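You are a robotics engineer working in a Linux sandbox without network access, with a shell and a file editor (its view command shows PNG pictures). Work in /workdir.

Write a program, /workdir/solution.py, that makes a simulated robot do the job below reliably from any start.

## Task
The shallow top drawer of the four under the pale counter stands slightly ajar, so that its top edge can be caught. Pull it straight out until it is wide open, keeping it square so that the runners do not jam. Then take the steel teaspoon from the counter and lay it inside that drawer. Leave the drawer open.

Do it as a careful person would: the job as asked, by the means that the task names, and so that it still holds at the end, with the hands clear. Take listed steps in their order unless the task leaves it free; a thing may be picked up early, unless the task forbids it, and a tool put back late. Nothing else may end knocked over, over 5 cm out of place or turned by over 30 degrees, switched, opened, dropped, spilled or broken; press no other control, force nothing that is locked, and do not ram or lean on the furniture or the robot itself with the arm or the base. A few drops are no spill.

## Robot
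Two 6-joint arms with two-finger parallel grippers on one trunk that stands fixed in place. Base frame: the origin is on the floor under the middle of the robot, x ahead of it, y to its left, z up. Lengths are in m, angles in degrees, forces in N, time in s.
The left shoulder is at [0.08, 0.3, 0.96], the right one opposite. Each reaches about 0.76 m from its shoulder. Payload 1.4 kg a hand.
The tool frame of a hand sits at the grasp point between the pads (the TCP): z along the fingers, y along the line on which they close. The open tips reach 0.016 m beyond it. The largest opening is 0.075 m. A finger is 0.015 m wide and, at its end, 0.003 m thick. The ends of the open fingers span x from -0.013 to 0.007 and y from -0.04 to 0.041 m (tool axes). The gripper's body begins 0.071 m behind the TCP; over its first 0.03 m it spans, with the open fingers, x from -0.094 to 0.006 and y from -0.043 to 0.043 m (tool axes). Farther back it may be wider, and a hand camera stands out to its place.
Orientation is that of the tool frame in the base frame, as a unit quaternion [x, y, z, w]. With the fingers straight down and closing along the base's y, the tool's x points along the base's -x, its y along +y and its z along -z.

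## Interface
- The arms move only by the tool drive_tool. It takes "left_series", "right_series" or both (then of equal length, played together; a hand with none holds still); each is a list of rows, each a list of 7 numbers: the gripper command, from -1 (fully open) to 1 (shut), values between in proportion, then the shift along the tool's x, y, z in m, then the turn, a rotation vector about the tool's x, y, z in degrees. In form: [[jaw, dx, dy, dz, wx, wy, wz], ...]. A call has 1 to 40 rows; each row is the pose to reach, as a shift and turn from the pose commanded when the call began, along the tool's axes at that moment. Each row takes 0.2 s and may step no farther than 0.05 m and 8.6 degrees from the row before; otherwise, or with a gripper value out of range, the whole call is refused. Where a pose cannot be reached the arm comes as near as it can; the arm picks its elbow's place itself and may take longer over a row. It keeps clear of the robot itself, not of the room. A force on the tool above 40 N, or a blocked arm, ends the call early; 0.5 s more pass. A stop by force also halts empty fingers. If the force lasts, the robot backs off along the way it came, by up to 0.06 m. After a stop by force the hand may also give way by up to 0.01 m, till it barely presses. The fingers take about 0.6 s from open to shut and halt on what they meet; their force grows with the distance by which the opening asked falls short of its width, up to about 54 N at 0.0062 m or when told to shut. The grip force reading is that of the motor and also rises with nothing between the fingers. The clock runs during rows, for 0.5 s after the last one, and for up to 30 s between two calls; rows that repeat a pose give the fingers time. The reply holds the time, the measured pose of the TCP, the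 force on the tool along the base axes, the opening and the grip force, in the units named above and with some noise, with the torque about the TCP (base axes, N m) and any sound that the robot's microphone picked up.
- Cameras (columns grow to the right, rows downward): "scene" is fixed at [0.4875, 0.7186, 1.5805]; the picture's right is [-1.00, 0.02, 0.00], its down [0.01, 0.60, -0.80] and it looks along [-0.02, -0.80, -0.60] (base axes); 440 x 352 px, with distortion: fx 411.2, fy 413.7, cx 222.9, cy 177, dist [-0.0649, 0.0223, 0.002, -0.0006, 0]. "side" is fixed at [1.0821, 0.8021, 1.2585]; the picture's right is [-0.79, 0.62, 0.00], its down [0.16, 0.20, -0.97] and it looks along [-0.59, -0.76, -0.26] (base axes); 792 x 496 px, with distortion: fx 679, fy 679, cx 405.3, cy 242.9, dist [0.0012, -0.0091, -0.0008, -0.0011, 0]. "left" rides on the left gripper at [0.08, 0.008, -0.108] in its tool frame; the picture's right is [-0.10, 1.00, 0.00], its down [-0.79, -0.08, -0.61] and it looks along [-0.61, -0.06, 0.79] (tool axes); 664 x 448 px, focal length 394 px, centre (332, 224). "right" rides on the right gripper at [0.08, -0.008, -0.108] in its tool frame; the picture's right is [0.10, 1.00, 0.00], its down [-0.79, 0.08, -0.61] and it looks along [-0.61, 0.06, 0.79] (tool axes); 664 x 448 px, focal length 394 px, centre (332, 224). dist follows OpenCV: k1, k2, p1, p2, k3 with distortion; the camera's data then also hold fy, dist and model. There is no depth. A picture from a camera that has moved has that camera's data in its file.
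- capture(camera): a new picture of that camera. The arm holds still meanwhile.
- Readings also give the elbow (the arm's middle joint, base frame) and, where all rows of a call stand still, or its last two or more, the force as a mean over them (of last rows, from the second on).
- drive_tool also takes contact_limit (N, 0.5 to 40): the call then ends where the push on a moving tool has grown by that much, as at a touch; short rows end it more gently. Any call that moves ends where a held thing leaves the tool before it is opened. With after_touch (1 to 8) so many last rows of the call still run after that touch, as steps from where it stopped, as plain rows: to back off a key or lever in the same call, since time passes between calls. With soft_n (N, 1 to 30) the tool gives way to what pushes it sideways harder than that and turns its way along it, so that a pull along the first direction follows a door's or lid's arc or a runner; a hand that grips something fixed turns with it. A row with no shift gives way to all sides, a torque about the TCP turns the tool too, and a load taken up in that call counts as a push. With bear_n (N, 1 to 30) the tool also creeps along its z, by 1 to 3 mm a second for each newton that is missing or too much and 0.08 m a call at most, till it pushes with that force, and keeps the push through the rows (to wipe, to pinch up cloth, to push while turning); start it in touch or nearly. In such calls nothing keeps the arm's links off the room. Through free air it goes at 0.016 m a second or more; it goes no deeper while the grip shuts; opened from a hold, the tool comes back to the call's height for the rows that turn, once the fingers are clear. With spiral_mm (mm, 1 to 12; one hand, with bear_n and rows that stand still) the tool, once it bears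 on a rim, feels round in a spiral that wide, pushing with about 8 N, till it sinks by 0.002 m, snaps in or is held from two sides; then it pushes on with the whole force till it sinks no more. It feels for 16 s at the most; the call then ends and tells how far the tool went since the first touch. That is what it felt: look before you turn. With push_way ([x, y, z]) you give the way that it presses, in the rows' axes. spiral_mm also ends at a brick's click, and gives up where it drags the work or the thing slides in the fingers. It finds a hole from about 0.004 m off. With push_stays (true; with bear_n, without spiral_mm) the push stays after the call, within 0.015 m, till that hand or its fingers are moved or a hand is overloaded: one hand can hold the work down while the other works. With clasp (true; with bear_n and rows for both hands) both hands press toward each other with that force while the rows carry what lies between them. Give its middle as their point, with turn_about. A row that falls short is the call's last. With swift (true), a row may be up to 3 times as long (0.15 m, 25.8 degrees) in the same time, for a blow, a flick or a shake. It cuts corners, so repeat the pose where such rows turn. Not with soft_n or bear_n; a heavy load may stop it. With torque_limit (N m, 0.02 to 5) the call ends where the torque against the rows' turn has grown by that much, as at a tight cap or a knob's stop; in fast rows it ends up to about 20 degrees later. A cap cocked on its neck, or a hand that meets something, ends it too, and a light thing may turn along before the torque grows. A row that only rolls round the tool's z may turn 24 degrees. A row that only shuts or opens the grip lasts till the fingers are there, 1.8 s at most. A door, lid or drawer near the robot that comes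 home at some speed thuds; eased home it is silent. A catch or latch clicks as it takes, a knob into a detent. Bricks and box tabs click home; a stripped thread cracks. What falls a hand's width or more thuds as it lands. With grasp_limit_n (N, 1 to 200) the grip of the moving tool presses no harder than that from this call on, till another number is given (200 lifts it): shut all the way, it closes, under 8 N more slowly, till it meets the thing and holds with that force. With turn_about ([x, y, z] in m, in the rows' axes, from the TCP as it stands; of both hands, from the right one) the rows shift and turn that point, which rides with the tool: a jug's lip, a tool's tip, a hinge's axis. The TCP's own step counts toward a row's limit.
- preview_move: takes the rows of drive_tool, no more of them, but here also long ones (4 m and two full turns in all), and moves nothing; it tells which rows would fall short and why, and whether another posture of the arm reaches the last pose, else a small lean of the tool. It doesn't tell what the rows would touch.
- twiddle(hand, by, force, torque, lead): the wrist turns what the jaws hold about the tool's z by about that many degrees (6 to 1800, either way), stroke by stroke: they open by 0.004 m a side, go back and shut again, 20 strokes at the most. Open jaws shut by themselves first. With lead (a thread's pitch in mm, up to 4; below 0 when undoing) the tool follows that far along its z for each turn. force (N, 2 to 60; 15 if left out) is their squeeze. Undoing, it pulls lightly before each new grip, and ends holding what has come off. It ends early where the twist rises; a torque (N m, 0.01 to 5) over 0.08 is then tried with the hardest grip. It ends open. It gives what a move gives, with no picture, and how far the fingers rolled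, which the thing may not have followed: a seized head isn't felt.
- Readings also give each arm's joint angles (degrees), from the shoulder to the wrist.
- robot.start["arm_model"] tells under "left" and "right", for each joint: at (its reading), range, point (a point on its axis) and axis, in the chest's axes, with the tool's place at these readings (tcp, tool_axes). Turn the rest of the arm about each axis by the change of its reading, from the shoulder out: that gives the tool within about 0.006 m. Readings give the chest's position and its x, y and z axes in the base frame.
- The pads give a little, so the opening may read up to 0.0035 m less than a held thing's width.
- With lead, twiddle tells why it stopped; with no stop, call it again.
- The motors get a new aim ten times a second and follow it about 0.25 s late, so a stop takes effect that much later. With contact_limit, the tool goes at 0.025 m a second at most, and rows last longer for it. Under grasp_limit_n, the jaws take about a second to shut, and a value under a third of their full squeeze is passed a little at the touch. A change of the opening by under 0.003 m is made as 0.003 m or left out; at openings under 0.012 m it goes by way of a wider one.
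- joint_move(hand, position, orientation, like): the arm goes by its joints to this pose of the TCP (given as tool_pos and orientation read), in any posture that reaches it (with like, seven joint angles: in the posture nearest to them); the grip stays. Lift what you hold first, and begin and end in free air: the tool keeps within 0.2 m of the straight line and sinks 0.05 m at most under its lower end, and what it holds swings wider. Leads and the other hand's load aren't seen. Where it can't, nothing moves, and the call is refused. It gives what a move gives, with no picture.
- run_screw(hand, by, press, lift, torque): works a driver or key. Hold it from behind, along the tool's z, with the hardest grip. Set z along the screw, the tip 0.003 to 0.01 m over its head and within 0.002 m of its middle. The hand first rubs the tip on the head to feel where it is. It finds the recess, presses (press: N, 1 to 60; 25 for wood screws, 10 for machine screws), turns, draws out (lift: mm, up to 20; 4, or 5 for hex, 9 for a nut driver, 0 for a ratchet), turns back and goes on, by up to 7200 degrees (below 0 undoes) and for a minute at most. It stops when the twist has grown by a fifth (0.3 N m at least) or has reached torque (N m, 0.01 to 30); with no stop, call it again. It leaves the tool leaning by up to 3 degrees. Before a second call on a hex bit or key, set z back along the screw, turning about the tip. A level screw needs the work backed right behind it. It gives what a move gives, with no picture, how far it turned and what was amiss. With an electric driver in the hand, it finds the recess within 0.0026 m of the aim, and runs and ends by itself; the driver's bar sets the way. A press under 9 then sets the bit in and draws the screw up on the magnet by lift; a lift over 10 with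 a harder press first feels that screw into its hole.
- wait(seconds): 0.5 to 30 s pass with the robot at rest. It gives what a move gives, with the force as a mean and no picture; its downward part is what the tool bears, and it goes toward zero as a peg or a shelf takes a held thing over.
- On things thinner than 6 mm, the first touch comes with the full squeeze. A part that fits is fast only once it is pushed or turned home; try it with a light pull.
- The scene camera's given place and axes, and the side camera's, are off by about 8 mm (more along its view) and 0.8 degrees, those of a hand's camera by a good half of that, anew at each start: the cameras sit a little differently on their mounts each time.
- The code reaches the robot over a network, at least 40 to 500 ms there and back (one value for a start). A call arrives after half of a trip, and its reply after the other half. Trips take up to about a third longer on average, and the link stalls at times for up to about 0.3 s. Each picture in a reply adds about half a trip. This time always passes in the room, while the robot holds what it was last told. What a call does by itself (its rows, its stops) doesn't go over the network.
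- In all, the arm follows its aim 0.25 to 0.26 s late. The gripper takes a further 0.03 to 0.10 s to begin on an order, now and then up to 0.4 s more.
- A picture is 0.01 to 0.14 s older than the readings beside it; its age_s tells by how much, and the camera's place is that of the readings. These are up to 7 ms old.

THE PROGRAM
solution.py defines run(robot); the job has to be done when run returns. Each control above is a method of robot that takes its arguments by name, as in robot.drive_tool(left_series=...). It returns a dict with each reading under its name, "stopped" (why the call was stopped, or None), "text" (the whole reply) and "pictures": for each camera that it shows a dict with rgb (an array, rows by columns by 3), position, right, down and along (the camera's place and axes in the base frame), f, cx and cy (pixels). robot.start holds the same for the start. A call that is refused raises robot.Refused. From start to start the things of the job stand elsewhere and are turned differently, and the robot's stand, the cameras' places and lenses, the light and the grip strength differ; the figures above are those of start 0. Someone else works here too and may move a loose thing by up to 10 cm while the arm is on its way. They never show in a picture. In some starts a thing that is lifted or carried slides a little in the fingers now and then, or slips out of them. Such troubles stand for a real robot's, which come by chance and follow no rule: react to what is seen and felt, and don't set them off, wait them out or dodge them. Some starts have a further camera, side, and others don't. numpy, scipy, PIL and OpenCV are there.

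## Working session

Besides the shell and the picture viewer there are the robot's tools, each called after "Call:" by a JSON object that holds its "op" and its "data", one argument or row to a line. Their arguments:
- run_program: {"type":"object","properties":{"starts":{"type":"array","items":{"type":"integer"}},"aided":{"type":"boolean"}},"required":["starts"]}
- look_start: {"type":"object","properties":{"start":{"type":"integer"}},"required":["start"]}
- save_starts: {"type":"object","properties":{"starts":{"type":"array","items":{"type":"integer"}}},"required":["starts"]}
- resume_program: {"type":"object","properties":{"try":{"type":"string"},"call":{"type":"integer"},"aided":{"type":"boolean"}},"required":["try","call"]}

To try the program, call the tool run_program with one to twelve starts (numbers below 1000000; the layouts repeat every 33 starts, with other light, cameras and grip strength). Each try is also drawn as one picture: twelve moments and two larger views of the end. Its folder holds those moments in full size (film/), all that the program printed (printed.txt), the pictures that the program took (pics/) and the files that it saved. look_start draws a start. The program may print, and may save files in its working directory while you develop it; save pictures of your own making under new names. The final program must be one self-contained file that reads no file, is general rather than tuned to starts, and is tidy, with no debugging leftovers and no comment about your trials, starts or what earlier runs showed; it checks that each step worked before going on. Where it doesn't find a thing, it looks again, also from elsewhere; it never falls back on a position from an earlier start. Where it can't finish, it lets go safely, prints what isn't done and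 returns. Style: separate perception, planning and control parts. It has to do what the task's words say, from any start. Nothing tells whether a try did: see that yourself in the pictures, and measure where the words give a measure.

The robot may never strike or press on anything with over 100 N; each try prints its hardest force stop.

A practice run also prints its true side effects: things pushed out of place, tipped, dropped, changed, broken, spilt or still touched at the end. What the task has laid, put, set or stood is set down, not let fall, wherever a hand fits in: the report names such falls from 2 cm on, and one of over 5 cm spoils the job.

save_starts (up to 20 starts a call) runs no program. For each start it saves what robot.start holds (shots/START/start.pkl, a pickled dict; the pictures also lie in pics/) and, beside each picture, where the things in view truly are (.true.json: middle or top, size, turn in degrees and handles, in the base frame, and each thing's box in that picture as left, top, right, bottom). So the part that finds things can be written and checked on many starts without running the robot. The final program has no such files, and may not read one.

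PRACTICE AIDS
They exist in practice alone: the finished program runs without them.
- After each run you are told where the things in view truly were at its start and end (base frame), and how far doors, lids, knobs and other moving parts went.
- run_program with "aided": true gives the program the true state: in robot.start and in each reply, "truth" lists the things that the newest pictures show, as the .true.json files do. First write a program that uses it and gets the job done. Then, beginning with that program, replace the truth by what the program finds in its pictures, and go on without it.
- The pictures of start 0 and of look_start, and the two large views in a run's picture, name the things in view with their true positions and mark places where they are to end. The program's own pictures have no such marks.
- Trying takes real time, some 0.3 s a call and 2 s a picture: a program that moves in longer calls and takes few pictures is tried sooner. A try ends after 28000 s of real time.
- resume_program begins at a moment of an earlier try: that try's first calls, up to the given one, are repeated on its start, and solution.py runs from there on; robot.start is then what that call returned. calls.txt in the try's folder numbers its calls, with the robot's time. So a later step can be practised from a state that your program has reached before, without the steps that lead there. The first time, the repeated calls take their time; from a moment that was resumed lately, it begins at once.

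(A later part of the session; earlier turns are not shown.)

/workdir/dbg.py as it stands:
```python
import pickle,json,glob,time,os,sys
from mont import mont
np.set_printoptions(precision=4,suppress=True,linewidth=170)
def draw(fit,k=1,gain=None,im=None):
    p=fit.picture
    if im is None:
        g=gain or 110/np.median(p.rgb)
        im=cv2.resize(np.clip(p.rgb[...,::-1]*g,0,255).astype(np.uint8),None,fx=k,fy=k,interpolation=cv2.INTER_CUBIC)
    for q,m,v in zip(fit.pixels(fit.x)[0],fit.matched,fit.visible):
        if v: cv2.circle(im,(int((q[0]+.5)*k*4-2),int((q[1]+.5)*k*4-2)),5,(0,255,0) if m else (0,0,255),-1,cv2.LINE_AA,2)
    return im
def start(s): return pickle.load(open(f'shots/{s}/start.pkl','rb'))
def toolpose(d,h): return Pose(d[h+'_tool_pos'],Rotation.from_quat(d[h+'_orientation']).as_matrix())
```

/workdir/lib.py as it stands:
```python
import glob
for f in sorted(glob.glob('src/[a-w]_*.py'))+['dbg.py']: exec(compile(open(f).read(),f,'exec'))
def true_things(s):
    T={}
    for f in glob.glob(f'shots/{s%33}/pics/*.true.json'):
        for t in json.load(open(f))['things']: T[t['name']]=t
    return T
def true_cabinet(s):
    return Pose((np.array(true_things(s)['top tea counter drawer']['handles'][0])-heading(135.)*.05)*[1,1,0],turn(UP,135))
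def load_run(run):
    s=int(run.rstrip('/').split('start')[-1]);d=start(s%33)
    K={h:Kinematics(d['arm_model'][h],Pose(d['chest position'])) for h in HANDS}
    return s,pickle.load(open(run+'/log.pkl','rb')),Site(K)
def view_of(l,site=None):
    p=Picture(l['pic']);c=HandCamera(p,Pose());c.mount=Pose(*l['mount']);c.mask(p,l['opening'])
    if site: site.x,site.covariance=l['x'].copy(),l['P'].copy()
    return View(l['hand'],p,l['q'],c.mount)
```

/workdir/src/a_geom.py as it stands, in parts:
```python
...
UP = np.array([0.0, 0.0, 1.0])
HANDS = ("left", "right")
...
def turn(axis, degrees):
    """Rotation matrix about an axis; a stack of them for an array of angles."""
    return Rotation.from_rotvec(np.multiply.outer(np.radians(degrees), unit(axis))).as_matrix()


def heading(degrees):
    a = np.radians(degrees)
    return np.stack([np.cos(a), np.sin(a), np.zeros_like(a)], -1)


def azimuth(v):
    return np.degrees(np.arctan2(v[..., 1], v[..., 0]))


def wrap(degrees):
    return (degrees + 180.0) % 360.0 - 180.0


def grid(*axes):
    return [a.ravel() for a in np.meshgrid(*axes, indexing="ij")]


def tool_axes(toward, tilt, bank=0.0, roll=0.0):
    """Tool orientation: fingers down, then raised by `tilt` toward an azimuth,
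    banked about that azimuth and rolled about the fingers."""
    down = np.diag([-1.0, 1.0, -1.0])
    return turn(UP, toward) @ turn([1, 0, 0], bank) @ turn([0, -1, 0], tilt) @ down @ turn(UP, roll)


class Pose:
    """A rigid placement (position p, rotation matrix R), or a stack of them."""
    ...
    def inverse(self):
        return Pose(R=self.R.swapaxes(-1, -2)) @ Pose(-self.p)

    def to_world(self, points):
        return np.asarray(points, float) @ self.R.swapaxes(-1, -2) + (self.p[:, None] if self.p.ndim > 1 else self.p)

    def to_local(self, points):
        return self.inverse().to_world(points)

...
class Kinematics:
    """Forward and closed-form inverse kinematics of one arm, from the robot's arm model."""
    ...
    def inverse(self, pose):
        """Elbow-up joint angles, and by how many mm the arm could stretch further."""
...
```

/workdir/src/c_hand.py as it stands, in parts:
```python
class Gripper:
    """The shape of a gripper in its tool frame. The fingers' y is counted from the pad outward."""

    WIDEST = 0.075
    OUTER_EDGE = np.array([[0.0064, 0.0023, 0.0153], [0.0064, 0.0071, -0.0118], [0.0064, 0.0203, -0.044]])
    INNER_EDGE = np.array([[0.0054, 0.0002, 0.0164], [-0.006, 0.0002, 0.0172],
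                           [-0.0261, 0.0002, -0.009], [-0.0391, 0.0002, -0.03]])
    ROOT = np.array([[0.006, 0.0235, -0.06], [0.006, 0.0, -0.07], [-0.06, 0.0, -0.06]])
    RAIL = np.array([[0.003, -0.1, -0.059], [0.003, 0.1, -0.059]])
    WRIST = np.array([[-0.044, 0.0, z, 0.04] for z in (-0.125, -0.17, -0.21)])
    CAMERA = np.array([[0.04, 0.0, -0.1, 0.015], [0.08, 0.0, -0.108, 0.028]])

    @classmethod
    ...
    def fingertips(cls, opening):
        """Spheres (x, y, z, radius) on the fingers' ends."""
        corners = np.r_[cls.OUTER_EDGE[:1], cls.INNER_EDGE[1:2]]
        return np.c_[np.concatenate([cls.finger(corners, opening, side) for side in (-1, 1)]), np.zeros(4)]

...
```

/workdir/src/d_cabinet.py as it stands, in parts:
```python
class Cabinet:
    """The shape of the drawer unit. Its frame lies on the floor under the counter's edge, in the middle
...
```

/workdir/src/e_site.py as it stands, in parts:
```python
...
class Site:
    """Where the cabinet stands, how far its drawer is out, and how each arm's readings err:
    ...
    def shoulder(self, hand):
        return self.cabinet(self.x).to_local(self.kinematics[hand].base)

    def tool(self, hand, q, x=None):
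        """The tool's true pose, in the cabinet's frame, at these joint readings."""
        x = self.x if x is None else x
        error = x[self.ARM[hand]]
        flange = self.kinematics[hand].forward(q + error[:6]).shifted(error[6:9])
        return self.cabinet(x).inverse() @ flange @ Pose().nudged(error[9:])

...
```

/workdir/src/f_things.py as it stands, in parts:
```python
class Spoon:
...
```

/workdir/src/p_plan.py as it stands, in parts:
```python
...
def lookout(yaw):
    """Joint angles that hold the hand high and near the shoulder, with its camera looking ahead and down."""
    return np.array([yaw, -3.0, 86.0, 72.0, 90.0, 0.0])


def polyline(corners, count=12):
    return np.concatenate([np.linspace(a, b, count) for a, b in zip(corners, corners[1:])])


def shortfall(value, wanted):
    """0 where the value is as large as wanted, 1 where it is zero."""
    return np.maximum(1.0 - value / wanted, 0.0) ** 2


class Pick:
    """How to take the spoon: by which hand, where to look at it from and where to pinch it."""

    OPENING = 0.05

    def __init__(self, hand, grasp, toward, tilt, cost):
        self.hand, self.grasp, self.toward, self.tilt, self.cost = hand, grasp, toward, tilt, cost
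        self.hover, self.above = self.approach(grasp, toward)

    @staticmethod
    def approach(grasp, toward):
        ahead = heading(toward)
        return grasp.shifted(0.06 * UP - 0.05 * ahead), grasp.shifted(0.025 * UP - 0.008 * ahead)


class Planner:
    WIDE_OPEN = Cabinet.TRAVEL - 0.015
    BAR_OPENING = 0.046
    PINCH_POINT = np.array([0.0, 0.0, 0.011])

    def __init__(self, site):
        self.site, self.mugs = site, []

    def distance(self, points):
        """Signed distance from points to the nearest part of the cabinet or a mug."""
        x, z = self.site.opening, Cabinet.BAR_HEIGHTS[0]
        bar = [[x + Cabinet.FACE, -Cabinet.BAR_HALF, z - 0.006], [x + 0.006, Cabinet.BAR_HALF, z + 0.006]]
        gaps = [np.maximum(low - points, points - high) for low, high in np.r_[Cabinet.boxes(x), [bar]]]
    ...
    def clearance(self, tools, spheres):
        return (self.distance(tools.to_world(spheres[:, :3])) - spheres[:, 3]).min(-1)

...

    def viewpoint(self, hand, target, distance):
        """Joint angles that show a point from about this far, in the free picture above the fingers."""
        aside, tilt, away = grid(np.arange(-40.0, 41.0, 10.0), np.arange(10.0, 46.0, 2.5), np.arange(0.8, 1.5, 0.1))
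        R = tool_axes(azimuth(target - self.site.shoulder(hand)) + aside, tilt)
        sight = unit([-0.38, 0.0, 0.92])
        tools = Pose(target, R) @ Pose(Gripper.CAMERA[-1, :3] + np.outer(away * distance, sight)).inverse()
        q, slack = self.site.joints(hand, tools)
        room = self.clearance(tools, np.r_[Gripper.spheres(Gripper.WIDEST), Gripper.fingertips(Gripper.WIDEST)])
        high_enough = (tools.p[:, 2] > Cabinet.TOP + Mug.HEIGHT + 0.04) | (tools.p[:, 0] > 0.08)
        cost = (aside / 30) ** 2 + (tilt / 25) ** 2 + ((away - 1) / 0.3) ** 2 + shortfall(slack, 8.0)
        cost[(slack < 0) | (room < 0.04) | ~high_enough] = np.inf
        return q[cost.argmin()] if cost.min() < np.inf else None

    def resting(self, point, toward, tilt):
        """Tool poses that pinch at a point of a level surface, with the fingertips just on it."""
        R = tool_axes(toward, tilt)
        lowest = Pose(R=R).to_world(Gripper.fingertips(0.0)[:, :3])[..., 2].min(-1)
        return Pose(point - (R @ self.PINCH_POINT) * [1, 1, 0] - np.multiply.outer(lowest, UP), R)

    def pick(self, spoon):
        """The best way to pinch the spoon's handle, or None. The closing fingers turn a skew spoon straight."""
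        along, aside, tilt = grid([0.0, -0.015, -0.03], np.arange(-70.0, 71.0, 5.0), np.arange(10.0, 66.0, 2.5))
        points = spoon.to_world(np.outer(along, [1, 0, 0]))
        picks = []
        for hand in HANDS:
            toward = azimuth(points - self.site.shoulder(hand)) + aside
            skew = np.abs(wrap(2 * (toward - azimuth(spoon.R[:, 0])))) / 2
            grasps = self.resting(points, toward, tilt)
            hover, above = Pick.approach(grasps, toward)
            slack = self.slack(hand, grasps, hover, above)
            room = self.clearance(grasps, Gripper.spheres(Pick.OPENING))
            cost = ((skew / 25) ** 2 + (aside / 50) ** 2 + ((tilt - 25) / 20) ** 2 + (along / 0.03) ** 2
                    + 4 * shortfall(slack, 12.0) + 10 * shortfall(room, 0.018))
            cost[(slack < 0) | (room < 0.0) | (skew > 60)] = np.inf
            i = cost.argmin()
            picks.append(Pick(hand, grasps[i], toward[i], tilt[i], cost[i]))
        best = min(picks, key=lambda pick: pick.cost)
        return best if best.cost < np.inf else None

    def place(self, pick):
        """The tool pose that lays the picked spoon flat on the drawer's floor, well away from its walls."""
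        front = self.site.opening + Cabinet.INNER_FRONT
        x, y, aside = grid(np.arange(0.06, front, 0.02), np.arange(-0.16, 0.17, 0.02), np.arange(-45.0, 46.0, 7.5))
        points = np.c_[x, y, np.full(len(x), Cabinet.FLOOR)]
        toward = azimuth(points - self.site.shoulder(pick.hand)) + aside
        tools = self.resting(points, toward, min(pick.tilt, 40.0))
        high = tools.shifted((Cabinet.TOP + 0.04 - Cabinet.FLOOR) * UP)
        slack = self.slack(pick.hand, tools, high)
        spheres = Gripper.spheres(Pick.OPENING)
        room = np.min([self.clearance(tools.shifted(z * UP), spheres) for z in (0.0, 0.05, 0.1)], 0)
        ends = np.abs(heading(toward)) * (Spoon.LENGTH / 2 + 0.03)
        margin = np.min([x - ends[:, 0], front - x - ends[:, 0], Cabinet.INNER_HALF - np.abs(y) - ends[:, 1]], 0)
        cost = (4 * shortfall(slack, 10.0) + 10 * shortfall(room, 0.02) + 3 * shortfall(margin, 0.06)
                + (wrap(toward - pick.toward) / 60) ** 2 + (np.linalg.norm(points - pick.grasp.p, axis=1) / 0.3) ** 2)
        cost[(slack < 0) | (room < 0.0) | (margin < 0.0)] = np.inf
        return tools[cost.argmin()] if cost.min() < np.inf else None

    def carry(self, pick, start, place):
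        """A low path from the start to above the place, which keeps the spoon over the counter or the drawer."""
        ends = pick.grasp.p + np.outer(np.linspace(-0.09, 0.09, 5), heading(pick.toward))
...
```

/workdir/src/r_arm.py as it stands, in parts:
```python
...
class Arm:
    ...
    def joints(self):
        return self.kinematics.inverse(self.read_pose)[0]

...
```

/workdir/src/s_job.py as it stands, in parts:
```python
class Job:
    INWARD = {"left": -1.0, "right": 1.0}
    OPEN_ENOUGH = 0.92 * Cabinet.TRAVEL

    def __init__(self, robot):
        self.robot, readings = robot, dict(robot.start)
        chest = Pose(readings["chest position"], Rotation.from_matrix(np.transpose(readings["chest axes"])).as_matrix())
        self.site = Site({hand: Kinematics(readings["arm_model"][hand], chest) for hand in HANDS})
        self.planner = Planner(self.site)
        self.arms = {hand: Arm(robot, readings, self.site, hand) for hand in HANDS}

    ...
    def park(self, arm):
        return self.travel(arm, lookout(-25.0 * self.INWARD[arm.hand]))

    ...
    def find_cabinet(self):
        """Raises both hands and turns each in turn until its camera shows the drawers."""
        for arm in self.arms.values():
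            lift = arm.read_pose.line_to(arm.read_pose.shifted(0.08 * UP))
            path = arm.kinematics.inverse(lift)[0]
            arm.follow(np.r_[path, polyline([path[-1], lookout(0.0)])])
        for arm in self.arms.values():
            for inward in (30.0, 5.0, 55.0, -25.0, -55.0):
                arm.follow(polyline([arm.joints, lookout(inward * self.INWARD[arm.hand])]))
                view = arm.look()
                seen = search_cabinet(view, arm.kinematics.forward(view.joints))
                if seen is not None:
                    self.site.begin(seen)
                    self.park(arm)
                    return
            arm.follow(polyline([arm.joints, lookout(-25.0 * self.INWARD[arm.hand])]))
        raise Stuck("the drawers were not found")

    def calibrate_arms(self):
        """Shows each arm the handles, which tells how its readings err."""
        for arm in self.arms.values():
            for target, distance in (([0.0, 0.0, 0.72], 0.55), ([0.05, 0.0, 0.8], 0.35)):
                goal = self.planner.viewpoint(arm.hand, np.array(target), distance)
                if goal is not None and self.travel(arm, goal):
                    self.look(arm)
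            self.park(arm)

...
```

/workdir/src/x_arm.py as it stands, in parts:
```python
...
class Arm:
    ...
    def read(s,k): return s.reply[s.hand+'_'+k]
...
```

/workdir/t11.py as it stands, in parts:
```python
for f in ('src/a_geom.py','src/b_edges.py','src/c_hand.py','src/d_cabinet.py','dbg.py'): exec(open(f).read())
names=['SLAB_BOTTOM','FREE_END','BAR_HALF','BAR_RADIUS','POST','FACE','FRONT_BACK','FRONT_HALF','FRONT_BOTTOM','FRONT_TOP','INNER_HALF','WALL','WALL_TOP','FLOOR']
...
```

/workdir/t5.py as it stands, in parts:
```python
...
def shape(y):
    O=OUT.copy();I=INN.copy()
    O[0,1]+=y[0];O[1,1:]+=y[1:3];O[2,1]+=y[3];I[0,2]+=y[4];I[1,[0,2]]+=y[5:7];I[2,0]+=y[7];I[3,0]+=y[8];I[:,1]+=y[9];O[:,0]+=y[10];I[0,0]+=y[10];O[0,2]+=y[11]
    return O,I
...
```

View /workdir/v/a.png

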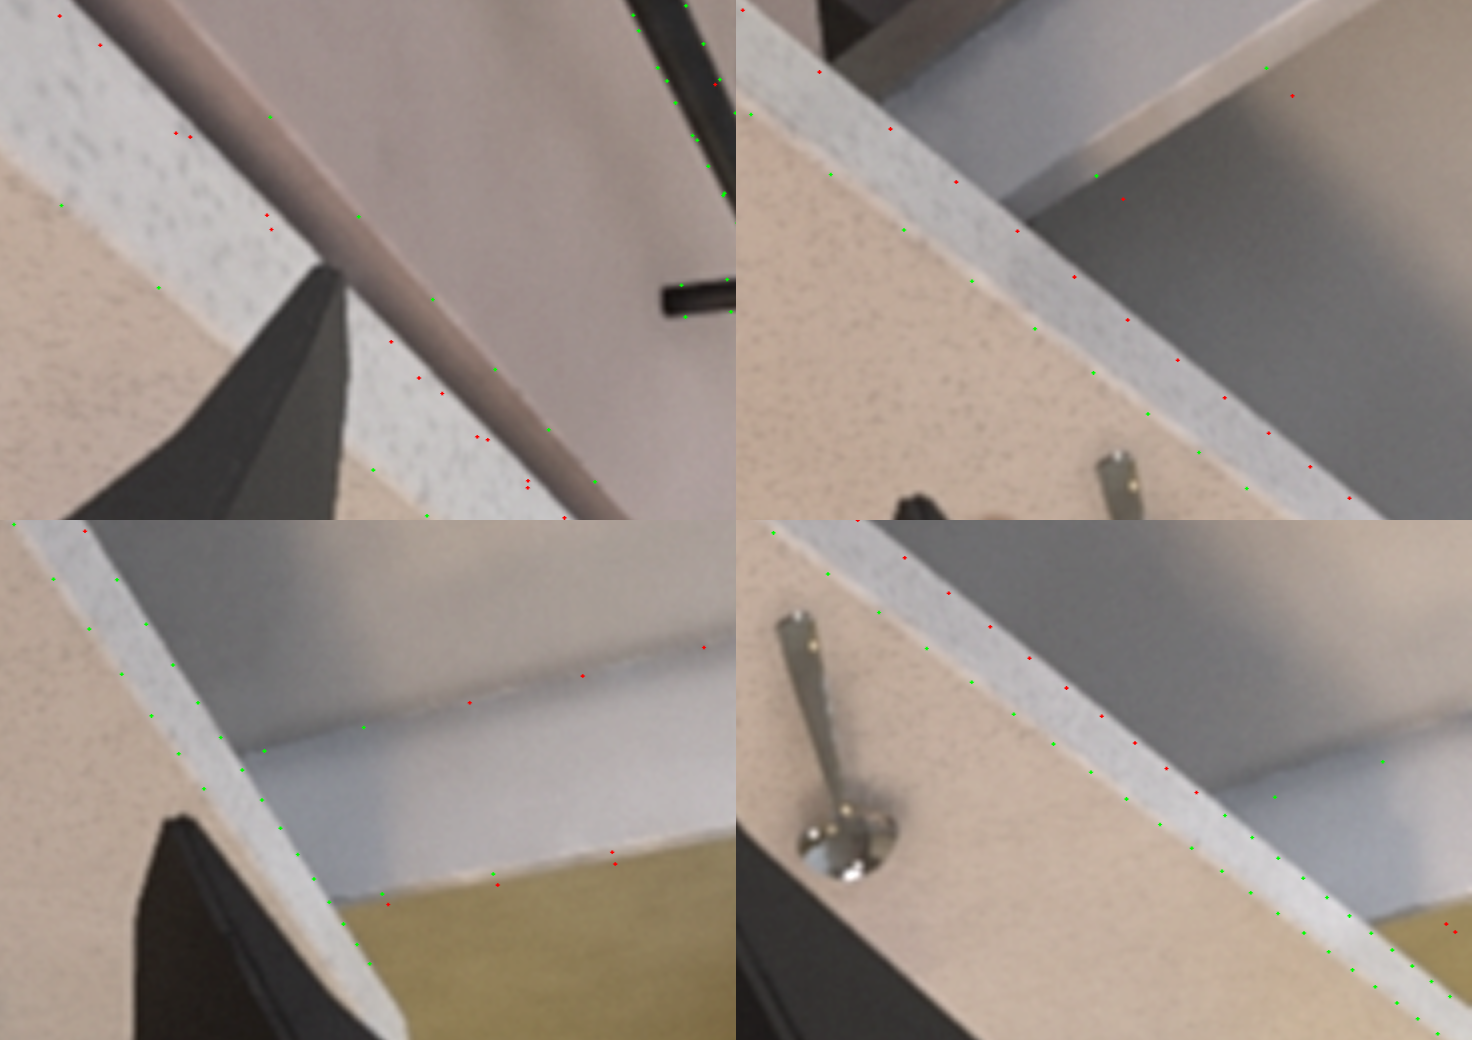

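```bash
cd /workdir; python - <<'EOF'
s=open('src/p_plan.py').read()
a=s.index('class Pick:');b=s.index('class Planner:')
s=s[:a]+'''def minimise(cost, mean, spread, rounds=10, tries=120):
    """Cross-entropy search; cost takes a stack of candidates."""
    rng, best = np.random.default_rng(0), mean[None]
    for _ in range(rounds):
        candidates = np.r_[best, mean + spread * rng.standard_normal((tries,) + mean.shape)]
        best = candidates[np.argsort(cost(candidates))[:tries // 10]]
        mean, spread = best.mean(0), 0.3 * spread + 0.7 * best.std(0)
    return best[0]


def pinching(stance):
    """The tool's pose for a stance (x, y, z, toward, tilt): it pinches at that point of a level surface
    with its fingertips just on it, and its fingers are raised by tilt toward an azimuth."""
    R = tool_axes(stance[..., 3], stance[..., 4])
    lowest = (R[..., 2, :] @ Gripper.fingertips(0.0)[:, :3].T).min(-1)
    return Pose(stance[..., :3] - (R @ Gripper.PINCH_POINT) * [1, 1, 0] - np.multiply.outer(lowest, UP), R)


def raised(stance, up, back=0.0):
    shift = up * UP - back * heading(stance[..., 3])
    return stance + np.concatenate([shift, np.zeros_like(shift[..., :2])], -1)


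'''+s[b:]
s=s.replace('''    BAR_OPENING = 0.046
    PINCH_POINT = np.array([0.0, 0.0, 0.011])
''','''    BAR_OPENING, SPOON_OPENING = 0.046, 0.05
    HOVER, ABOVE = (0.06, 0.05), (0.035, 0.012)
''')
s=s.replace('"""Joint angles that hold the hand high and near the shoulder, with its camera looking ahead and down."""','"""Joint angles that hold the hand high and near the shoulder, with its camera looking ahead and down.\n    The yaw counts toward the other arm."""')
s=s.replace('def viewpoint(self, hand, target, distance):','def viewpoint(self, hand, target, distance, facing=None):')
s=s.replace('''np.arange(-40.0, 41.0, 10.0), np.arange(10.0, 46.0, 2.5), np.arange(0.8, 1.5, 0.1))
        R = tool_axes(azimuth(target - self.site.shoulder(hand)) + aside, tilt)
''','''np.arange(-60.0, 61.0, 5.0), np.arange(10.0, 46.0, 2.5), np.arange(0.8, 1.5, 0.1))
        toward = azimuth(target - self.site.shoulder(hand)) + aside
        R = tool_axes(toward, tilt)
''')
s=s.replace('''        cost = (aside / 30) ** 2 + (tilt / 25) ** 2''','''        askew = aside if facing is None else wrap(toward - facing)
        cost = (askew / 30) ** 2 + (tilt / 25) ** 2''')
a=s.index('    def resting(')
s=s[:a]+'''    def pick(self, spoon):
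        """The hand and stance that best pinch the spoon's handle, or None.
        The closing fingers turn a spoon straight that lies askew between them."""
        along, aside, tilt = grid([0.0, -0.015, -0.03], np.arange(-70.0, 71.0, 5.0), np.arange(10.0, 66.0, 2.5))
        points = spoon.to_world(np.outer(along, [1, 0, 0]))
        options = []
        for hand in HANDS:
            toward = azimuth(points - self.site.shoulder(hand)) + aside
            askew = np.abs(wrap(2 * (toward - azimuth(spoon.R[:, 0])))) / 2
            stances = np.c_[points, toward, tilt]
            slack = self.slack(hand, *(pinching(raised(stances, *by)) for by in ((0, 0), self.ABOVE, self.HOVER)))
            room = self.clearance(pinching(stances), Gripper.spheres(self.SPOON_OPENING))
            cost = ((askew / 25) ** 2 + (aside / 50) ** 2 + ((tilt - 28) / 15) ** 2 + (along / 0.03) ** 2
                    + 4 * shortfall(slack, 12.0) + 10 * shortfall(room, 0.018))
            cost[(slack < 0) | (room < 0.0) | (askew > 60)] = np.inf
            options.append((cost.min(), hand, stances[cost.argmin()]))
        cost, hand, stance = min(options, key=lambda option: option[0])
        return (hand, stance) if cost < np.inf else None

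    def place(self, hand, picked):
        """The stance that lays the picked spoon on the drawer's floor, away from its walls, or None."""
        front = self.site.opening + Cabinet.INNER_FRONT
        x, y, aside, tilt = grid(np.arange(0.06, front, 0.04), np.arange(-0.15, 0.16, 0.015),
                                 np.arange(-30.0, 31.0, 10.0), np.arange(15.0, 46.0, 2.5))
        points = np.c_[x, y, np.full(len(x), Cabinet.FLOOR)]
        toward = azimuth(points - self.site.shoulder(hand)) + aside
        stances = np.c_[points, picked[3] + wrap(toward - picked[3]), tilt]
        ends = np.abs(heading(toward)) * (Spoon.LENGTH / 2 + 0.015)
        margin = np.min([x - ends[:, 0], front - x - ends[:, 0], Cabinet.INNER_HALF - np.abs(y) - ends[:, 1]], 0)
        slack = self.slack(hand, pinching(stances), pinching(raised(stances, 0.06)))
        room = self.clearance(pinching(stances), Gripper.spheres(self.SPOON_OPENING))
        cost = (4 * shortfall(slack, 10.0) + 10 * shortfall(room, 0.025) + 3 * shortfall(margin, 0.05)
                + ((tilt - picked[4]) / 8) ** 2 + ((stances[:, 3] - picked[3]) / 60) ** 2 + (x / 0.3) ** 2)
        cost[(slack < 0) | (room < 0.0) | (margin < 0.0)] = np.inf
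        return stances[cost.argmin()] if cost.min() < np.inf else None

    def carry(self, hand, picked, placed):
        """A low path of joint angles from above the one stance to above the other, which keeps the spoon
        over the counter or the drawer where the arm's reach allows."""
        start, end = raised(picked, *self.ABOVE), raised(placed, 0.04)
        spoon = picked[:3] + np.outer(np.linspace(-0.09, 0.09, 5), heading(picked[3]))
        spheres = np.r_[Gripper.spheres(0.0), np.c_[pinching(picked).to_local(spoon), np.full(len(spoon), 0.005)]]

        def stances(vias):
            return polyline([np.broadcast_to(start, vias[:, 0].shape), *vias.swapaxes(0, 1), end], 7)

        def cost(vias):
            path = stances(vias)
            tools = pinching(path.reshape(-1, 5))
            slack = self.slack(hand, tools).reshape(path.shape[:2])
            room = self.clearance(tools, spheres).reshape(path.shape[:2])
            steps = np.diff(path, axis=0)
            lengths = np.linalg.norm(steps[..., :3], axis=-1)
            x, y, z = np.moveaxis(path[1:, :, :3], -1, 0)
            overhang = np.minimum(x + 0.035, np.abs(y) - Cabinet.INNER_HALF + 0.05).clip(0)
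            return ((3 + 40 * (z - Cabinet.TOP).clip(0) + 400 * overhang) * lengths).sum(0) \\
                + np.abs(steps[..., 3:] / [60, 20]).sum((0, 2)) \\
                + 4 * shortfall(slack, 6.0).max(0) + 15 * shortfall(room, 0.028).max(0)

        vias = np.linspace(start, end, 5)[1:-1]
        vias[:2, 2] = start[2]
        vias = minimise(cost, vias, np.array([0.05, 0.05, 0.03, 12.0, 6.0]), rounds=14)
        return self.site.joints(hand, pinching(stances(vias[None])[:, 0]))[0]
'''
open('src/p_plan.py','w').write(s)
s=open('src/c_hand.py').read()
s=s.replace("    WIDEST = 0.075\n","    WIDEST, PINCH_POINT = 0.075, np.array([0.0, 0.0, 0.011])\n")
open('src/c_hand.py','w').write(s)
s=open('src/s_job.py').read()
s=s.replace('    INWARD = {"left": -1.0, "right": 1.0}\n','').replace('-25.0 * self.INWARD[arm.hand]','-25.0').replace('inward * self.INWARD[arm.hand]','yaw').replace('for inward in','for yaw in')
s=s.replace('np.array(target), distance)','np.array(target), distance, facing=180.0)')
open('src/s_job.py','w').write(s)
EOF
cat > t14.py <<'EOF'
exec(open('lib.py').read())
def true_site(s):
    d=start(s);K={h:Kinematics(d['arm_model'][h],Pose(d['chest position'])) for h in HANDS}
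    site=Site(K);C=true_cabinet(s);site.x[:4]=*C.p[:2],135,.46
    return site,C
if __name__=='__main__':
  for s in eval(sys.argv[1]):
    site,C=true_site(s);P=Planner(site);T=true_things(s)
    if 'mug' in T: P.mugs=[C.to_local(T['mug']['centre'])*[1,1,0]+UP*.91]
    t=T['teaspoon'];sp=C.inverse()@Pose(np.array(t['centre'])*[1,1,0]+UP*.91,turn(UP,t['yaw']))
    t0=time.time();pk=P.pick(sp)
    if pk is None: print(s,'no pick');continue
    h,st=pk;pl=P.place(h,st);t1=time.time()
    if pl is None: print(s,'no place');continue
    q=P.carry(h,st,pl);t2=time.time();tools=site.tool(h,q)
    print(s,'pick',st.round(3),'skew',abs(wrap(2*(st[3]-azimuth(sp.R[:,0])))/2).round(),'place',pl.round(3),'slack',site.kinematics[h].slack(q).min().round(1),'room',P.clearance(tools,Gripper.spheres(0)).min().round(3),round(t1-t0,1),round(t2-t1,1))
    print('     ',tools.p[::7].round(3).tolist(),np.degrees(np.arccos(-tools.R[::7,2,2])).round())
EOF
python t14.py "[0,2,6,7,8,9,12,20,21,24,30,32]"
```

```text
0 pick [  -0.061    0.234    0.91  -176.673   40.   ] skew 44.0 place [   0.14     0.105    0.768 -137.663   37.5  ] slack 10.2 room 0.024 0.6 1.3
      [[-0.042, 0.235, 0.961], [-0.022, 0.2, 0.959], [0.095, 0.183, 0.958], [0.148, 0.12, 0.859]] [40. 40. 40. 39.]
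2 pick [ -0.023   0.272   0.91  -86.897  27.5  ] skew 12.0 place [   0.14     0.075    0.768 -112.241   30.   ] slack 5.9 room 0.032 0.5 1.3
      [[-0.024, 0.289, 0.962], [-0.037, 0.217, 0.968], [0.064, 0.155, 0.948], [0.103, 0.12, 0.882]] [28. 29. 29. 30.]
6 pick [  -0.048    0.074    0.91  -149.307   50.   ] skew 31.0 place [   0.1      0.015    0.768 -130.09    40.   ] slack 9.1 room 0.048 0.6 1.3
      [[-0.03, 0.084, 0.96], [0.024, 0.088, 0.95], [0.085, 0.077, 0.95], [0.108, 0.046, 0.882]] [50. 50. 49. 49.]
7 pick [  -0.041    0.166    0.91  -116.011   40.   ] skew 2.0 place [   0.1      0.075    0.768 -120.336   37.5  ] slack 16.3 room 0.028 0.6 1.3
      [[-0.033, 0.183, 0.961], [0.027, 0.17, 0.963], [0.074, 0.148, 0.954], [0.103, 0.092, 0.873]] [40. 40. 40. 39.]
8 pick [  -0.099    0.421    0.91  -152.687   27.5  ] skew 5.0 place [   0.14     0.09     0.768 -127.034   40.   ] slack 13.5 room 0.019 0.6 1.3
      [[-0.084, 0.429, 0.962], [-0.059, 0.347, 0.95], [-0.03, 0.214, 0.962], [0.099, 0.126, 0.917]] [28. 29. 36. 40.]
9 pick [  -0.062    0.146    0.91  -130.391   47.5  ] skew 15.0 place [   0.18     0.09     0.768 -127.964   40.   ] slack 9.9 room 0.02 0.5 1.0
      [[-0.049, 0.162, 0.96], [0.019, 0.151, 0.956], [0.08, 0.133, 0.95], [0.151, 0.103, 0.875]] [48. 48. 47. 44.]
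12 pick [  -0.094    0.245    0.91  -100.564   27.5  ] skew 6.0 place [   0.1      0.045    0.768 -101.663   27.5  ] slack 27.3 room 0.046 0.5 1.2
      [[-0.091, 0.261, 0.962], [-0.026, 0.201, 0.967], [0.055, 0.145, 0.956], [0.091, 0.079, 0.861]] [27. 28. 28. 27.]
20 pick [  -0.062    0.483    0.91  -112.019   27.5  ] skew 8.0 place [   0.1      0.09     0.768 -126.341   30.   ] slack 15.5 room 0.033 0.5 1.2
      [[-0.056, 0.499, 0.962], [-0.054, 0.414, 0.963], [-0.03, 0.217, 0.983], [0.116, 0.115, 0.924]] [27. 29. 31. 31.]
21 pick [  -0.067    0.139    0.91  -115.394   47.5  ] skew 54.0 place [   0.18     0.09     0.768 -127.968   40.   ] slack 4.1 room 0.02 0.6 1.1
      [[-0.058, 0.157, 0.96], [0.023, 0.148, 0.955], [0.07, 0.131, 0.949], [0.148, 0.1, 0.878]] [47. 47. 47. 44.]
24 no place
30 pick [  -0.05     0.477    0.91  -137.826   27.5  ] skew 0.0 place [   0.22     0.09     0.768 -128.898   40.   ] slack 10.0 room 0.021 0.5 1.2
      [[-0.037, 0.489, 0.962], [-0.045, 0.388, 0.958], [-0.029, 0.223, 0.961], [0.127, 0.127, 0.903]] [28. 34. 40. 40.]
32 pick [ -0.019   0.281   0.91  -96.575  27.5  ] skew 11.0 place [   0.18     0.075    0.768 -113.119   30.   ] slack 9.3 room 0.03 0.5 1.3
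      [[-0.017, 0.298, 0.962], [-0.023, 0.231, 0.963], [0.083, 0.154, 0.946], [0.148, 0.119, 0.862]] [27. 30. 30. 30.]
```

```bash
cd /workdir; ls; ls src runs; cat mk.sh; cat src/a_geom.py src/b_edges.py
```

```text
__pycache__
ba.py
cam.py
dbg.py
e1.py
e2.py
e3.py
e4.py
err12.pkl
err31.pkl
err5.pkl
explib.py
fing.pkl
kin.py
lib.py
mk.sh
mont.py
o12.txt
o31.txt
o5.txt
old_geom.py
pics
runs
shots
showlog.py
solution.py
src
start0
summ.py
t1.py
t10.py
t11.py
t12.py
t13.py
t14.py
t2.py
t3.py
t4.py
t5.py
t6.py
t7.py
t8.py
t9.py
v
runs:
003_start0
004_start0
005_start12
005_start31
005_start5
006_start7

src:
a_geom.py
b_edges.py
c_hand.py
d_cabinet.py
e_site.py
f_things.py
p_plan.py
r_arm.py
s_job.py
x_arm.py
y_dev.py
#!/bin/bash
cat src/[a-w]_*.py src/y_dev.py $1 > solution.py; python -m py_compile solution.py
import cv2
import numpy as np
from scipy.spatial.transform import Rotation

UP = np.array([0.0, 0.0, 1.0])
HANDS = ("left", "right")


# ======================================================================
# Geometry
# ======================================================================

def unit(v):
    v = np.asarray(v, float)
    return v / np.linalg.norm(v, axis=-1, keepdims=True)


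def turn(axis, degrees):
    """Rotation matrix about an axis; a stack of them for an array of angles."""
    return Rotation.from_rotvec(np.multiply.outer(np.radians(degrees), unit(axis))).as_matrix()


def heading(degrees):
    a = np.radians(degrees)
    return np.stack([np.cos(a), np.sin(a), np.zeros_like(a)], -1)


def azimuth(v):
    return np.degrees(np.arctan2(v[..., 1], v[..., 0]))


def wrap(degrees):
    return (degrees + 180.0) % 360.0 - 180.0


def grid(*axes):
    return [a.ravel() for a in np.meshgrid(*axes, indexing="ij")]


def tool_axes(toward, tilt, bank=0.0, roll=0.0):
    """Tool orientation: fingers down, then raised by `tilt` toward an azimuth,
    banked about that azimuth and rolled about the fingers."""
    down = np.diag([-1.0, 1.0, -1.0])
    return turn(UP, toward) @ turn([1, 0, 0], bank) @ turn([0, -1, 0], tilt) @ down @ turn(UP, roll)


class Pose:
    """A rigid placement (position p, rotation matrix R), or a stack of them."""

    def __init__(self, p=(0.0, 0.0, 0.0), R=np.eye(3)):
        p, R = np.asarray(p, float), np.asarray(R, float)
        stack = np.broadcast_shapes(p.shape[:-1], R.shape[:-2])
        self.p, self.R = np.broadcast_to(p, stack + (3,)).copy(), np.broadcast_to(R, stack + (3, 3)).copy()

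    def __getitem__(self, index):
        return Pose(self.p[index], self.R[index])

    def __matmul__(self, other):
        return Pose(self.p + (self.R @ other.p[..., None])[..., 0], self.R @ other.R)

    def inverse(self):
        return Pose(R=self.R.swapaxes(-1, -2)) @ Pose(-self.p)

    def to_world(self, points):
        return np.asarray(points, float) @ self.R.swapaxes(-1, -2) + (self.p[:, None] if self.p.ndim > 1 else self.p)

    def to_local(self, points):
        return self.inverse().to_world(points)

    def shifted(self, by):
        return Pose(self.p + by, self.R)

    def backed_off(self, by):
        return self.shifted(-by * self.R[..., 2])

    def nudged(self, x):
        """Shifted by x[:3] and turned about its own origin by the rotation vector x[3:6]."""
        return Pose(self.p + x[..., :3], Rotation.from_rotvec(x[..., 3:6]).as_matrix() @ self.R)

    def way_to(self, other):
        """The nudge that turns this pose into the other."""
        rotation = Rotation.from_matrix(other.R @ self.R.swapaxes(-1, -2))
        return np.concatenate([other.p - self.p, rotation.as_rotvec()], -1)

    def line_to(self, other, count=20):
        return self.nudged(np.outer(np.linspace(0, 1, count), self.way_to(other)))


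class Kinematics:
    """Forward and closed-form inverse kinematics of one arm, from the robot's arm model."""

    LIVE = [0, 1, 3, 4, 5, 6]
    UPRIGHT = np.array([0.0, 0.0, 90.0, 0.0, 90.0, 0.0])

    def __init__(self, model, chest):
        self.at = np.array(model["at"], float)[self.LIVE]
        self.range = np.array(model["range"], float)[self.LIVE]
        self.points = chest.to_world(np.array(model["point"], float)[self.LIVE])
        self.axes = unit(np.array(model["axis"], float)[self.LIVE] @ chest.R.T)
        self.tool = chest @ Pose(model["tcp"], Rotation.from_matrix(np.transpose(model["tool_axes"])).as_matrix())
        links = self.links(self.UPRIGHT)
        points = np.array([link.to_world(point) for link, point in zip(links, self.points)])
        axes = np.array([link.R @ axis for link, axis in zip(links, self.axes)])
        wrist = np.array([points[4, 0], points[0, 1], points[5, 2]])
        self.upright, self.base = self.forward(self.UPRIGHT), points[0]
        self.signs = np.sign([axes[0, 2], axes[4, 2], axes[5, 0]])
        self.wrist_in_tool = self.upright.to_local(wrist)
        planar = [complex(p[0] - self.base[0], p[2]) for p in (points[1], points[2], points[3], wrist)]
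        self.shoulder = planar[0]
        self.upper_arm, self.forearm, self.knuckle = np.diff(planar)

    def links(self, q):
        """How far each link has moved from where the model shows it."""
        links = [Pose()]
        for point, axis, angle in zip(self.points, self.axes, (q - self.at).T):
            R = turn(axis, angle)
            links.append(links[-1] @ Pose(point - R @ point, R))
        return links[1:]

    def forward(self, q):
        return self.links(q)[-1] @ self.tool

    def inverse(self, pose):
        """Elbow-up joint angles, and by how many mm the arm could stretch further."""
        wrist = pose.p + pose.R @ self.wrist_in_tool
        radial = wrist - self.base
        yaw = azimuth(radial)
        M = turn(UP, -yaw) @ pose.R @ self.upright.R.T
        pitch = np.arctan2(-M[..., 2, 0], M[..., 0, 0])
        swing = np.degrees(np.arcsin(np.clip(M[..., 1, 0], -1, 1)))
        roll = np.degrees(np.arctan2(-M[..., 1, 2], M[..., 1, 1]))
        span = np.hypot(radial[..., 0], radial[..., 1]) + 1j * wrist[..., 2] - self.shoulder
        span = span - self.knuckle * np.exp(-1j * pitch)
        a, b = abs(self.upper_arm), abs(self.forearm)
        bend = np.arccos(np.clip((abs(span) ** 2 - a * a - b * b) / (2 * a * b), -1, 1))
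        lift = np.angle(self.upper_arm) - np.angle(span) + np.angle(a + b * np.exp(-1j * bend))
        elbow = bend + np.angle(self.forearm / self.upper_arm)
        q = self.UPRIGHT + np.stack([self.signs[0] * yaw, np.degrees(lift), np.degrees(elbow),
                                     wrap(np.degrees(pitch - lift - elbow)),
                                     self.signs[1] * swing, self.signs[2] * roll], -1)
        return q, (a + b - abs(span)) * 1000.0

    def slack(self, q):
        """How far joint angles are from a joint's end (degrees) or from a straight elbow (mm)."""
        a, b = abs(self.upper_arm), abs(self.forearm)
        bend = np.radians(q[..., 2] - self.UPRIGHT[2]) - np.angle(self.forearm / self.upper_arm)
        stretch = np.sign(bend) * (a + b - abs(a + b * np.exp(1j * bend))) * 1000.0
        return np.minimum(np.minimum(q - self.range[:, 0], self.range[:, 1] - q).min(-1) - 4.0, stretch - 2.0)


# ======================================================================
# Perception: fitting outlines of known shapes to pictures
# ======================================================================

class Picture:
    """A hand-camera picture, prepared for finding edges in it."""

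    SECTORS = 16

    def __init__(self, data):
        self.f, self.centre = float(data["f"]), np.array([data["cx"], data["cy"]]) - 0.5
        axes = Rotation.from_matrix(np.c_[data["right"], data["down"], data["along"]]).as_matrix()
        self.camera = Pose(data["position"], axes)
        self.rgb = np.asarray(data["rgb"], np.float32)
        self.log = cv2.GaussianBlur(np.log(self.rgb + 0.12 * np.median(self.rgb) + 1.0), (0, 0), 0.7)
        self.open = np.ones(self.rgb.shape[:2], bool)

    def project(self, points):
        """Pixels of points given in the camera's frame."""
        return points[..., :2] / np.maximum(points[..., 2:], 0.01) * self.f + self.centre

    def rays(self, pixels):
        flat = (np.asarray(pixels, float) - self.centre) / self.f
        return np.concatenate([flat, np.ones_like(flat[..., :1])], -1)

    def shows(self, pixels):
        x, y = np.rint(np.moveaxis(pixels, -1, 0)).astype(int)
        h, w = self.open.shape
        return (x >= 3) & (y >= 3) & (x < w - 3) & (y < h - 3) & self.open[y.clip(0, h - 1), x.clip(0, w - 1)]

    def sample(self, image, pixels):
        flat = np.float32(pixels).reshape(len(pixels), -1, 2)
        values = cv2.remap(image, flat, None, cv2.INTER_LINEAR, borderMode=cv2.BORDER_REPLICATE)
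        return values.reshape(pixels.shape[:-1] + image.shape[2:])

    def edge_maps(self, contrast):
        """Per direction, 0..1: first how much it brightens that way, then how much it changes at all."""
        smooth = cv2.GaussianBlur(self.log, (0, 0), 1.0)
        gx, gy = (cv2.Sobel(smooth, cv2.CV_32F, *d) / 8 for d in ((1, 0), (0, 1)))
        brighter, changed = [], []
        for a in np.arange(self.SECTORS // 2) * 2 * np.pi / self.SECTORS:
            c, s = np.float32(np.cos(a)), np.float32(np.sin(a))
            along = gx * c + gy * s
            across = np.abs(gy * c - gx * s).mean(2) * 1.5
            brighter.append((along.mean(2), across))
            changed.append(np.abs(along).mean(2) - across)
        maps = [g - x for g, x in brighter] + [-g - x for g, x in brighter] + changed + changed
        maps = np.maximum(maps, 0) ** 2
        return maps / (maps + contrast ** 2) * self.open


class Outline:
    """Points on a shape's visible edges, each with a tangent, an outward direction,
    whether the inside is known to be the darker side, and a part label."""

    def __init__(self, rows):
        columns = [np.concatenate(c) for c in zip(*rows)]
        self.points, self.tangents, self.outward, self.dark, self.part = columns

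    def only(self, keep):
        return Outline([[c[keep] for c in (self.points, self.tangents, self.outward, self.dark, self.part)]])

    @staticmethod
    def row(points, tangents, outward, dark, part):
        points = np.atleast_2d(points)
        n = len(points)
        return (points, np.broadcast_to(unit(tangents), (n, 3)), np.broadcast_to(outward, (n, 3)),
                np.full(n, dark), np.full(n, part, object))

    @staticmethod
    def line(a, b, count, outward=UP, dark=False, part=""):
        a, b = np.array(a, float), np.array(b, float)
        return Outline.row(a + np.outer((np.arange(count) + 0.5) / count, b - a), b - a, outward, dark, part)


class Fit:
    """Finds the parameters x, normally spread about zero by `spread`, for which an outline lies on a
    picture's edges. place(points, xs) gives the points in the camera's frame for each row of xs."""

    def __init__(self, picture, outline, place, spread, contrast=0.015):
        self.picture, self.outline, self.place = picture, outline, place
        self.spread, self.contrast = np.asarray(spread, float), contrast
        self.x = np.zeros(len(self.spread))
        self.matched = self.visible = np.zeros(len(outline.points), bool)
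        self.covariance = np.diag(self.spread ** 2)

    def pixels(self, xs, lean=0.0):
        return self.picture.project(self.place(self.outline.points + lean, np.atleast_2d(xs)))

    def normals(self, x):
        here, ahead, beside = (self.pixels(x, 1e-4 * d)[0] for d in (0.0, self.outline.tangents, self.outline.outward))
        n = unit((ahead - here + 1e-12)[:, ::-1] * [1, -1])
        return here, n * np.where((n * (beside - here)).sum(1) < 0, -1.0, 1.0)[:, None]

    def search(self, blurs=(12, 7, 4, 2), tries=3000, weight=60.0):
        """Annealed random search, from coarse to fine."""
        rng = np.random.default_rng(0)
        maps = self.picture.edge_maps(self.contrast)
        _, h, w = maps.shape
        xs = self.x + rng.standard_normal((2 * tries, len(self.x))) * self.spread
        for blur in blurs:
            disc = cv2.getStructuringElement(cv2.MORPH_ELLIPSE, (blur | 1, blur | 1))
            wide = np.stack([cv2.GaussianBlur(cv2.dilate(m, disc), (0, 0), blur / 2.5) for m in maps])
            wide -= (wide * self.picture.open).sum((1, 2), keepdims=True) / self.picture.open.sum()
            for _ in range(2):
                n = self.normals(self.x)[1]
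                sectors = self.picture.SECTORS
                layer = np.rint(azimuth(n) / 360 * sectors).astype(int) % sectors + sectors * ~self.outline.dark
                px = self.pixels(xs)
                col, row = np.rint(np.moveaxis(px, -1, 0)).astype(int)
                evidence = (wide[layer, row.clip(0, h - 1), col.clip(0, w - 1)] * self.picture.shows(px)).mean(1)
                best = xs[np.argsort(0.5 * ((xs / self.spread) ** 2).sum(1) - weight * evidence)[:tries // 40]]
                self.x = best[0]
                a, b, c = best[rng.integers(len(best), size=(3, tries))]
                jitter = rng.standard_normal(a.shape) * self.spread * blur / 150
                xs = np.r_[best, a + (b - c) * rng.uniform(0, 0.6, (tries, 1)) + jitter]
        return self

    def offsets(self, here, normals, reach):
        """Distance along each normal to the likeliest edge, and whether there is one."""
        steps = np.arange(-reach - 2, reach + 3)
        sideways = normals[:, ::-1] * [1, -1]
        px = (here[:, None, None] + steps[:, None, None] * normals[:, None, None]
              + np.arange(-2, 3)[:, None] * sideways[:, None, None])
        profile = self.picture.sample(self.picture.log, px).mean(2)
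        slope = (profile[:, 2:] - profile[:, :-2]) / 2
        strength = np.where(self.outline.dark[:, None], slope.mean(2), np.abs(slope).mean(2))
        left, mid, right = strength[:, :-2], strength[:, 1:-1], strength[:, 2:]
        merit = np.sqrt(np.maximum(mid, 0)) * (mid >= left) * (mid >= right) / (1 + (steps[2:-2] / reach) ** 2)
        at = np.arange(len(here)), merit.argmax(1)
        fine = (right[at] - left[at]) / np.maximum(2 * (2 * mid[at] - left[at] - right[at]), 1e-9)
        return steps[2:-2][at[1]] + fine.clip(-0.5, 0.5), merit[at] ** 2 > self.contrast * 0.7

    def refine(self, reaches=(5, 4, 3, 2, 2), noise=1.5):
        """Robust Gauss-Newton steps that pull the outline onto the nearest edges."""
        for reach in reaches:
            here, normals = self.normals(self.x)
            offsets, found = self.offsets(here, normals, reach)
            self.visible = self.picture.shows(here)
            J = ((self.pixels(self.x + np.diag(self.spread) * 1e-3) - here) * normals).sum(2).T * 1e3
            step = np.zeros(len(self.x))
            for _ in range(5):
                miss = offsets - J @ step
                weights = found * self.visible / (1 + (miss / (0.4 * reach)) ** 2) ** 2 / noise ** 2
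                information = (J.T * weights) @ J + np.eye(len(step))
                step = np.linalg.solve(information, J.T @ (weights * offsets) - self.x / self.spread)
            self.x = self.x + step * self.spread
        self.matched = found & self.visible & (np.abs(miss) < 1.3)
        self.covariance = np.linalg.inv(information) * np.outer(self.spread, self.spread)
        return self

    def share(self, part=None):
        """The share of the visible outline (or of one part of it) that lies on edges."""
        chosen = self.visible if part is None else self.visible & (self.outline.part == part)
        return (self.matched & chosen).sum() / max(chosen.sum(), 4)
```

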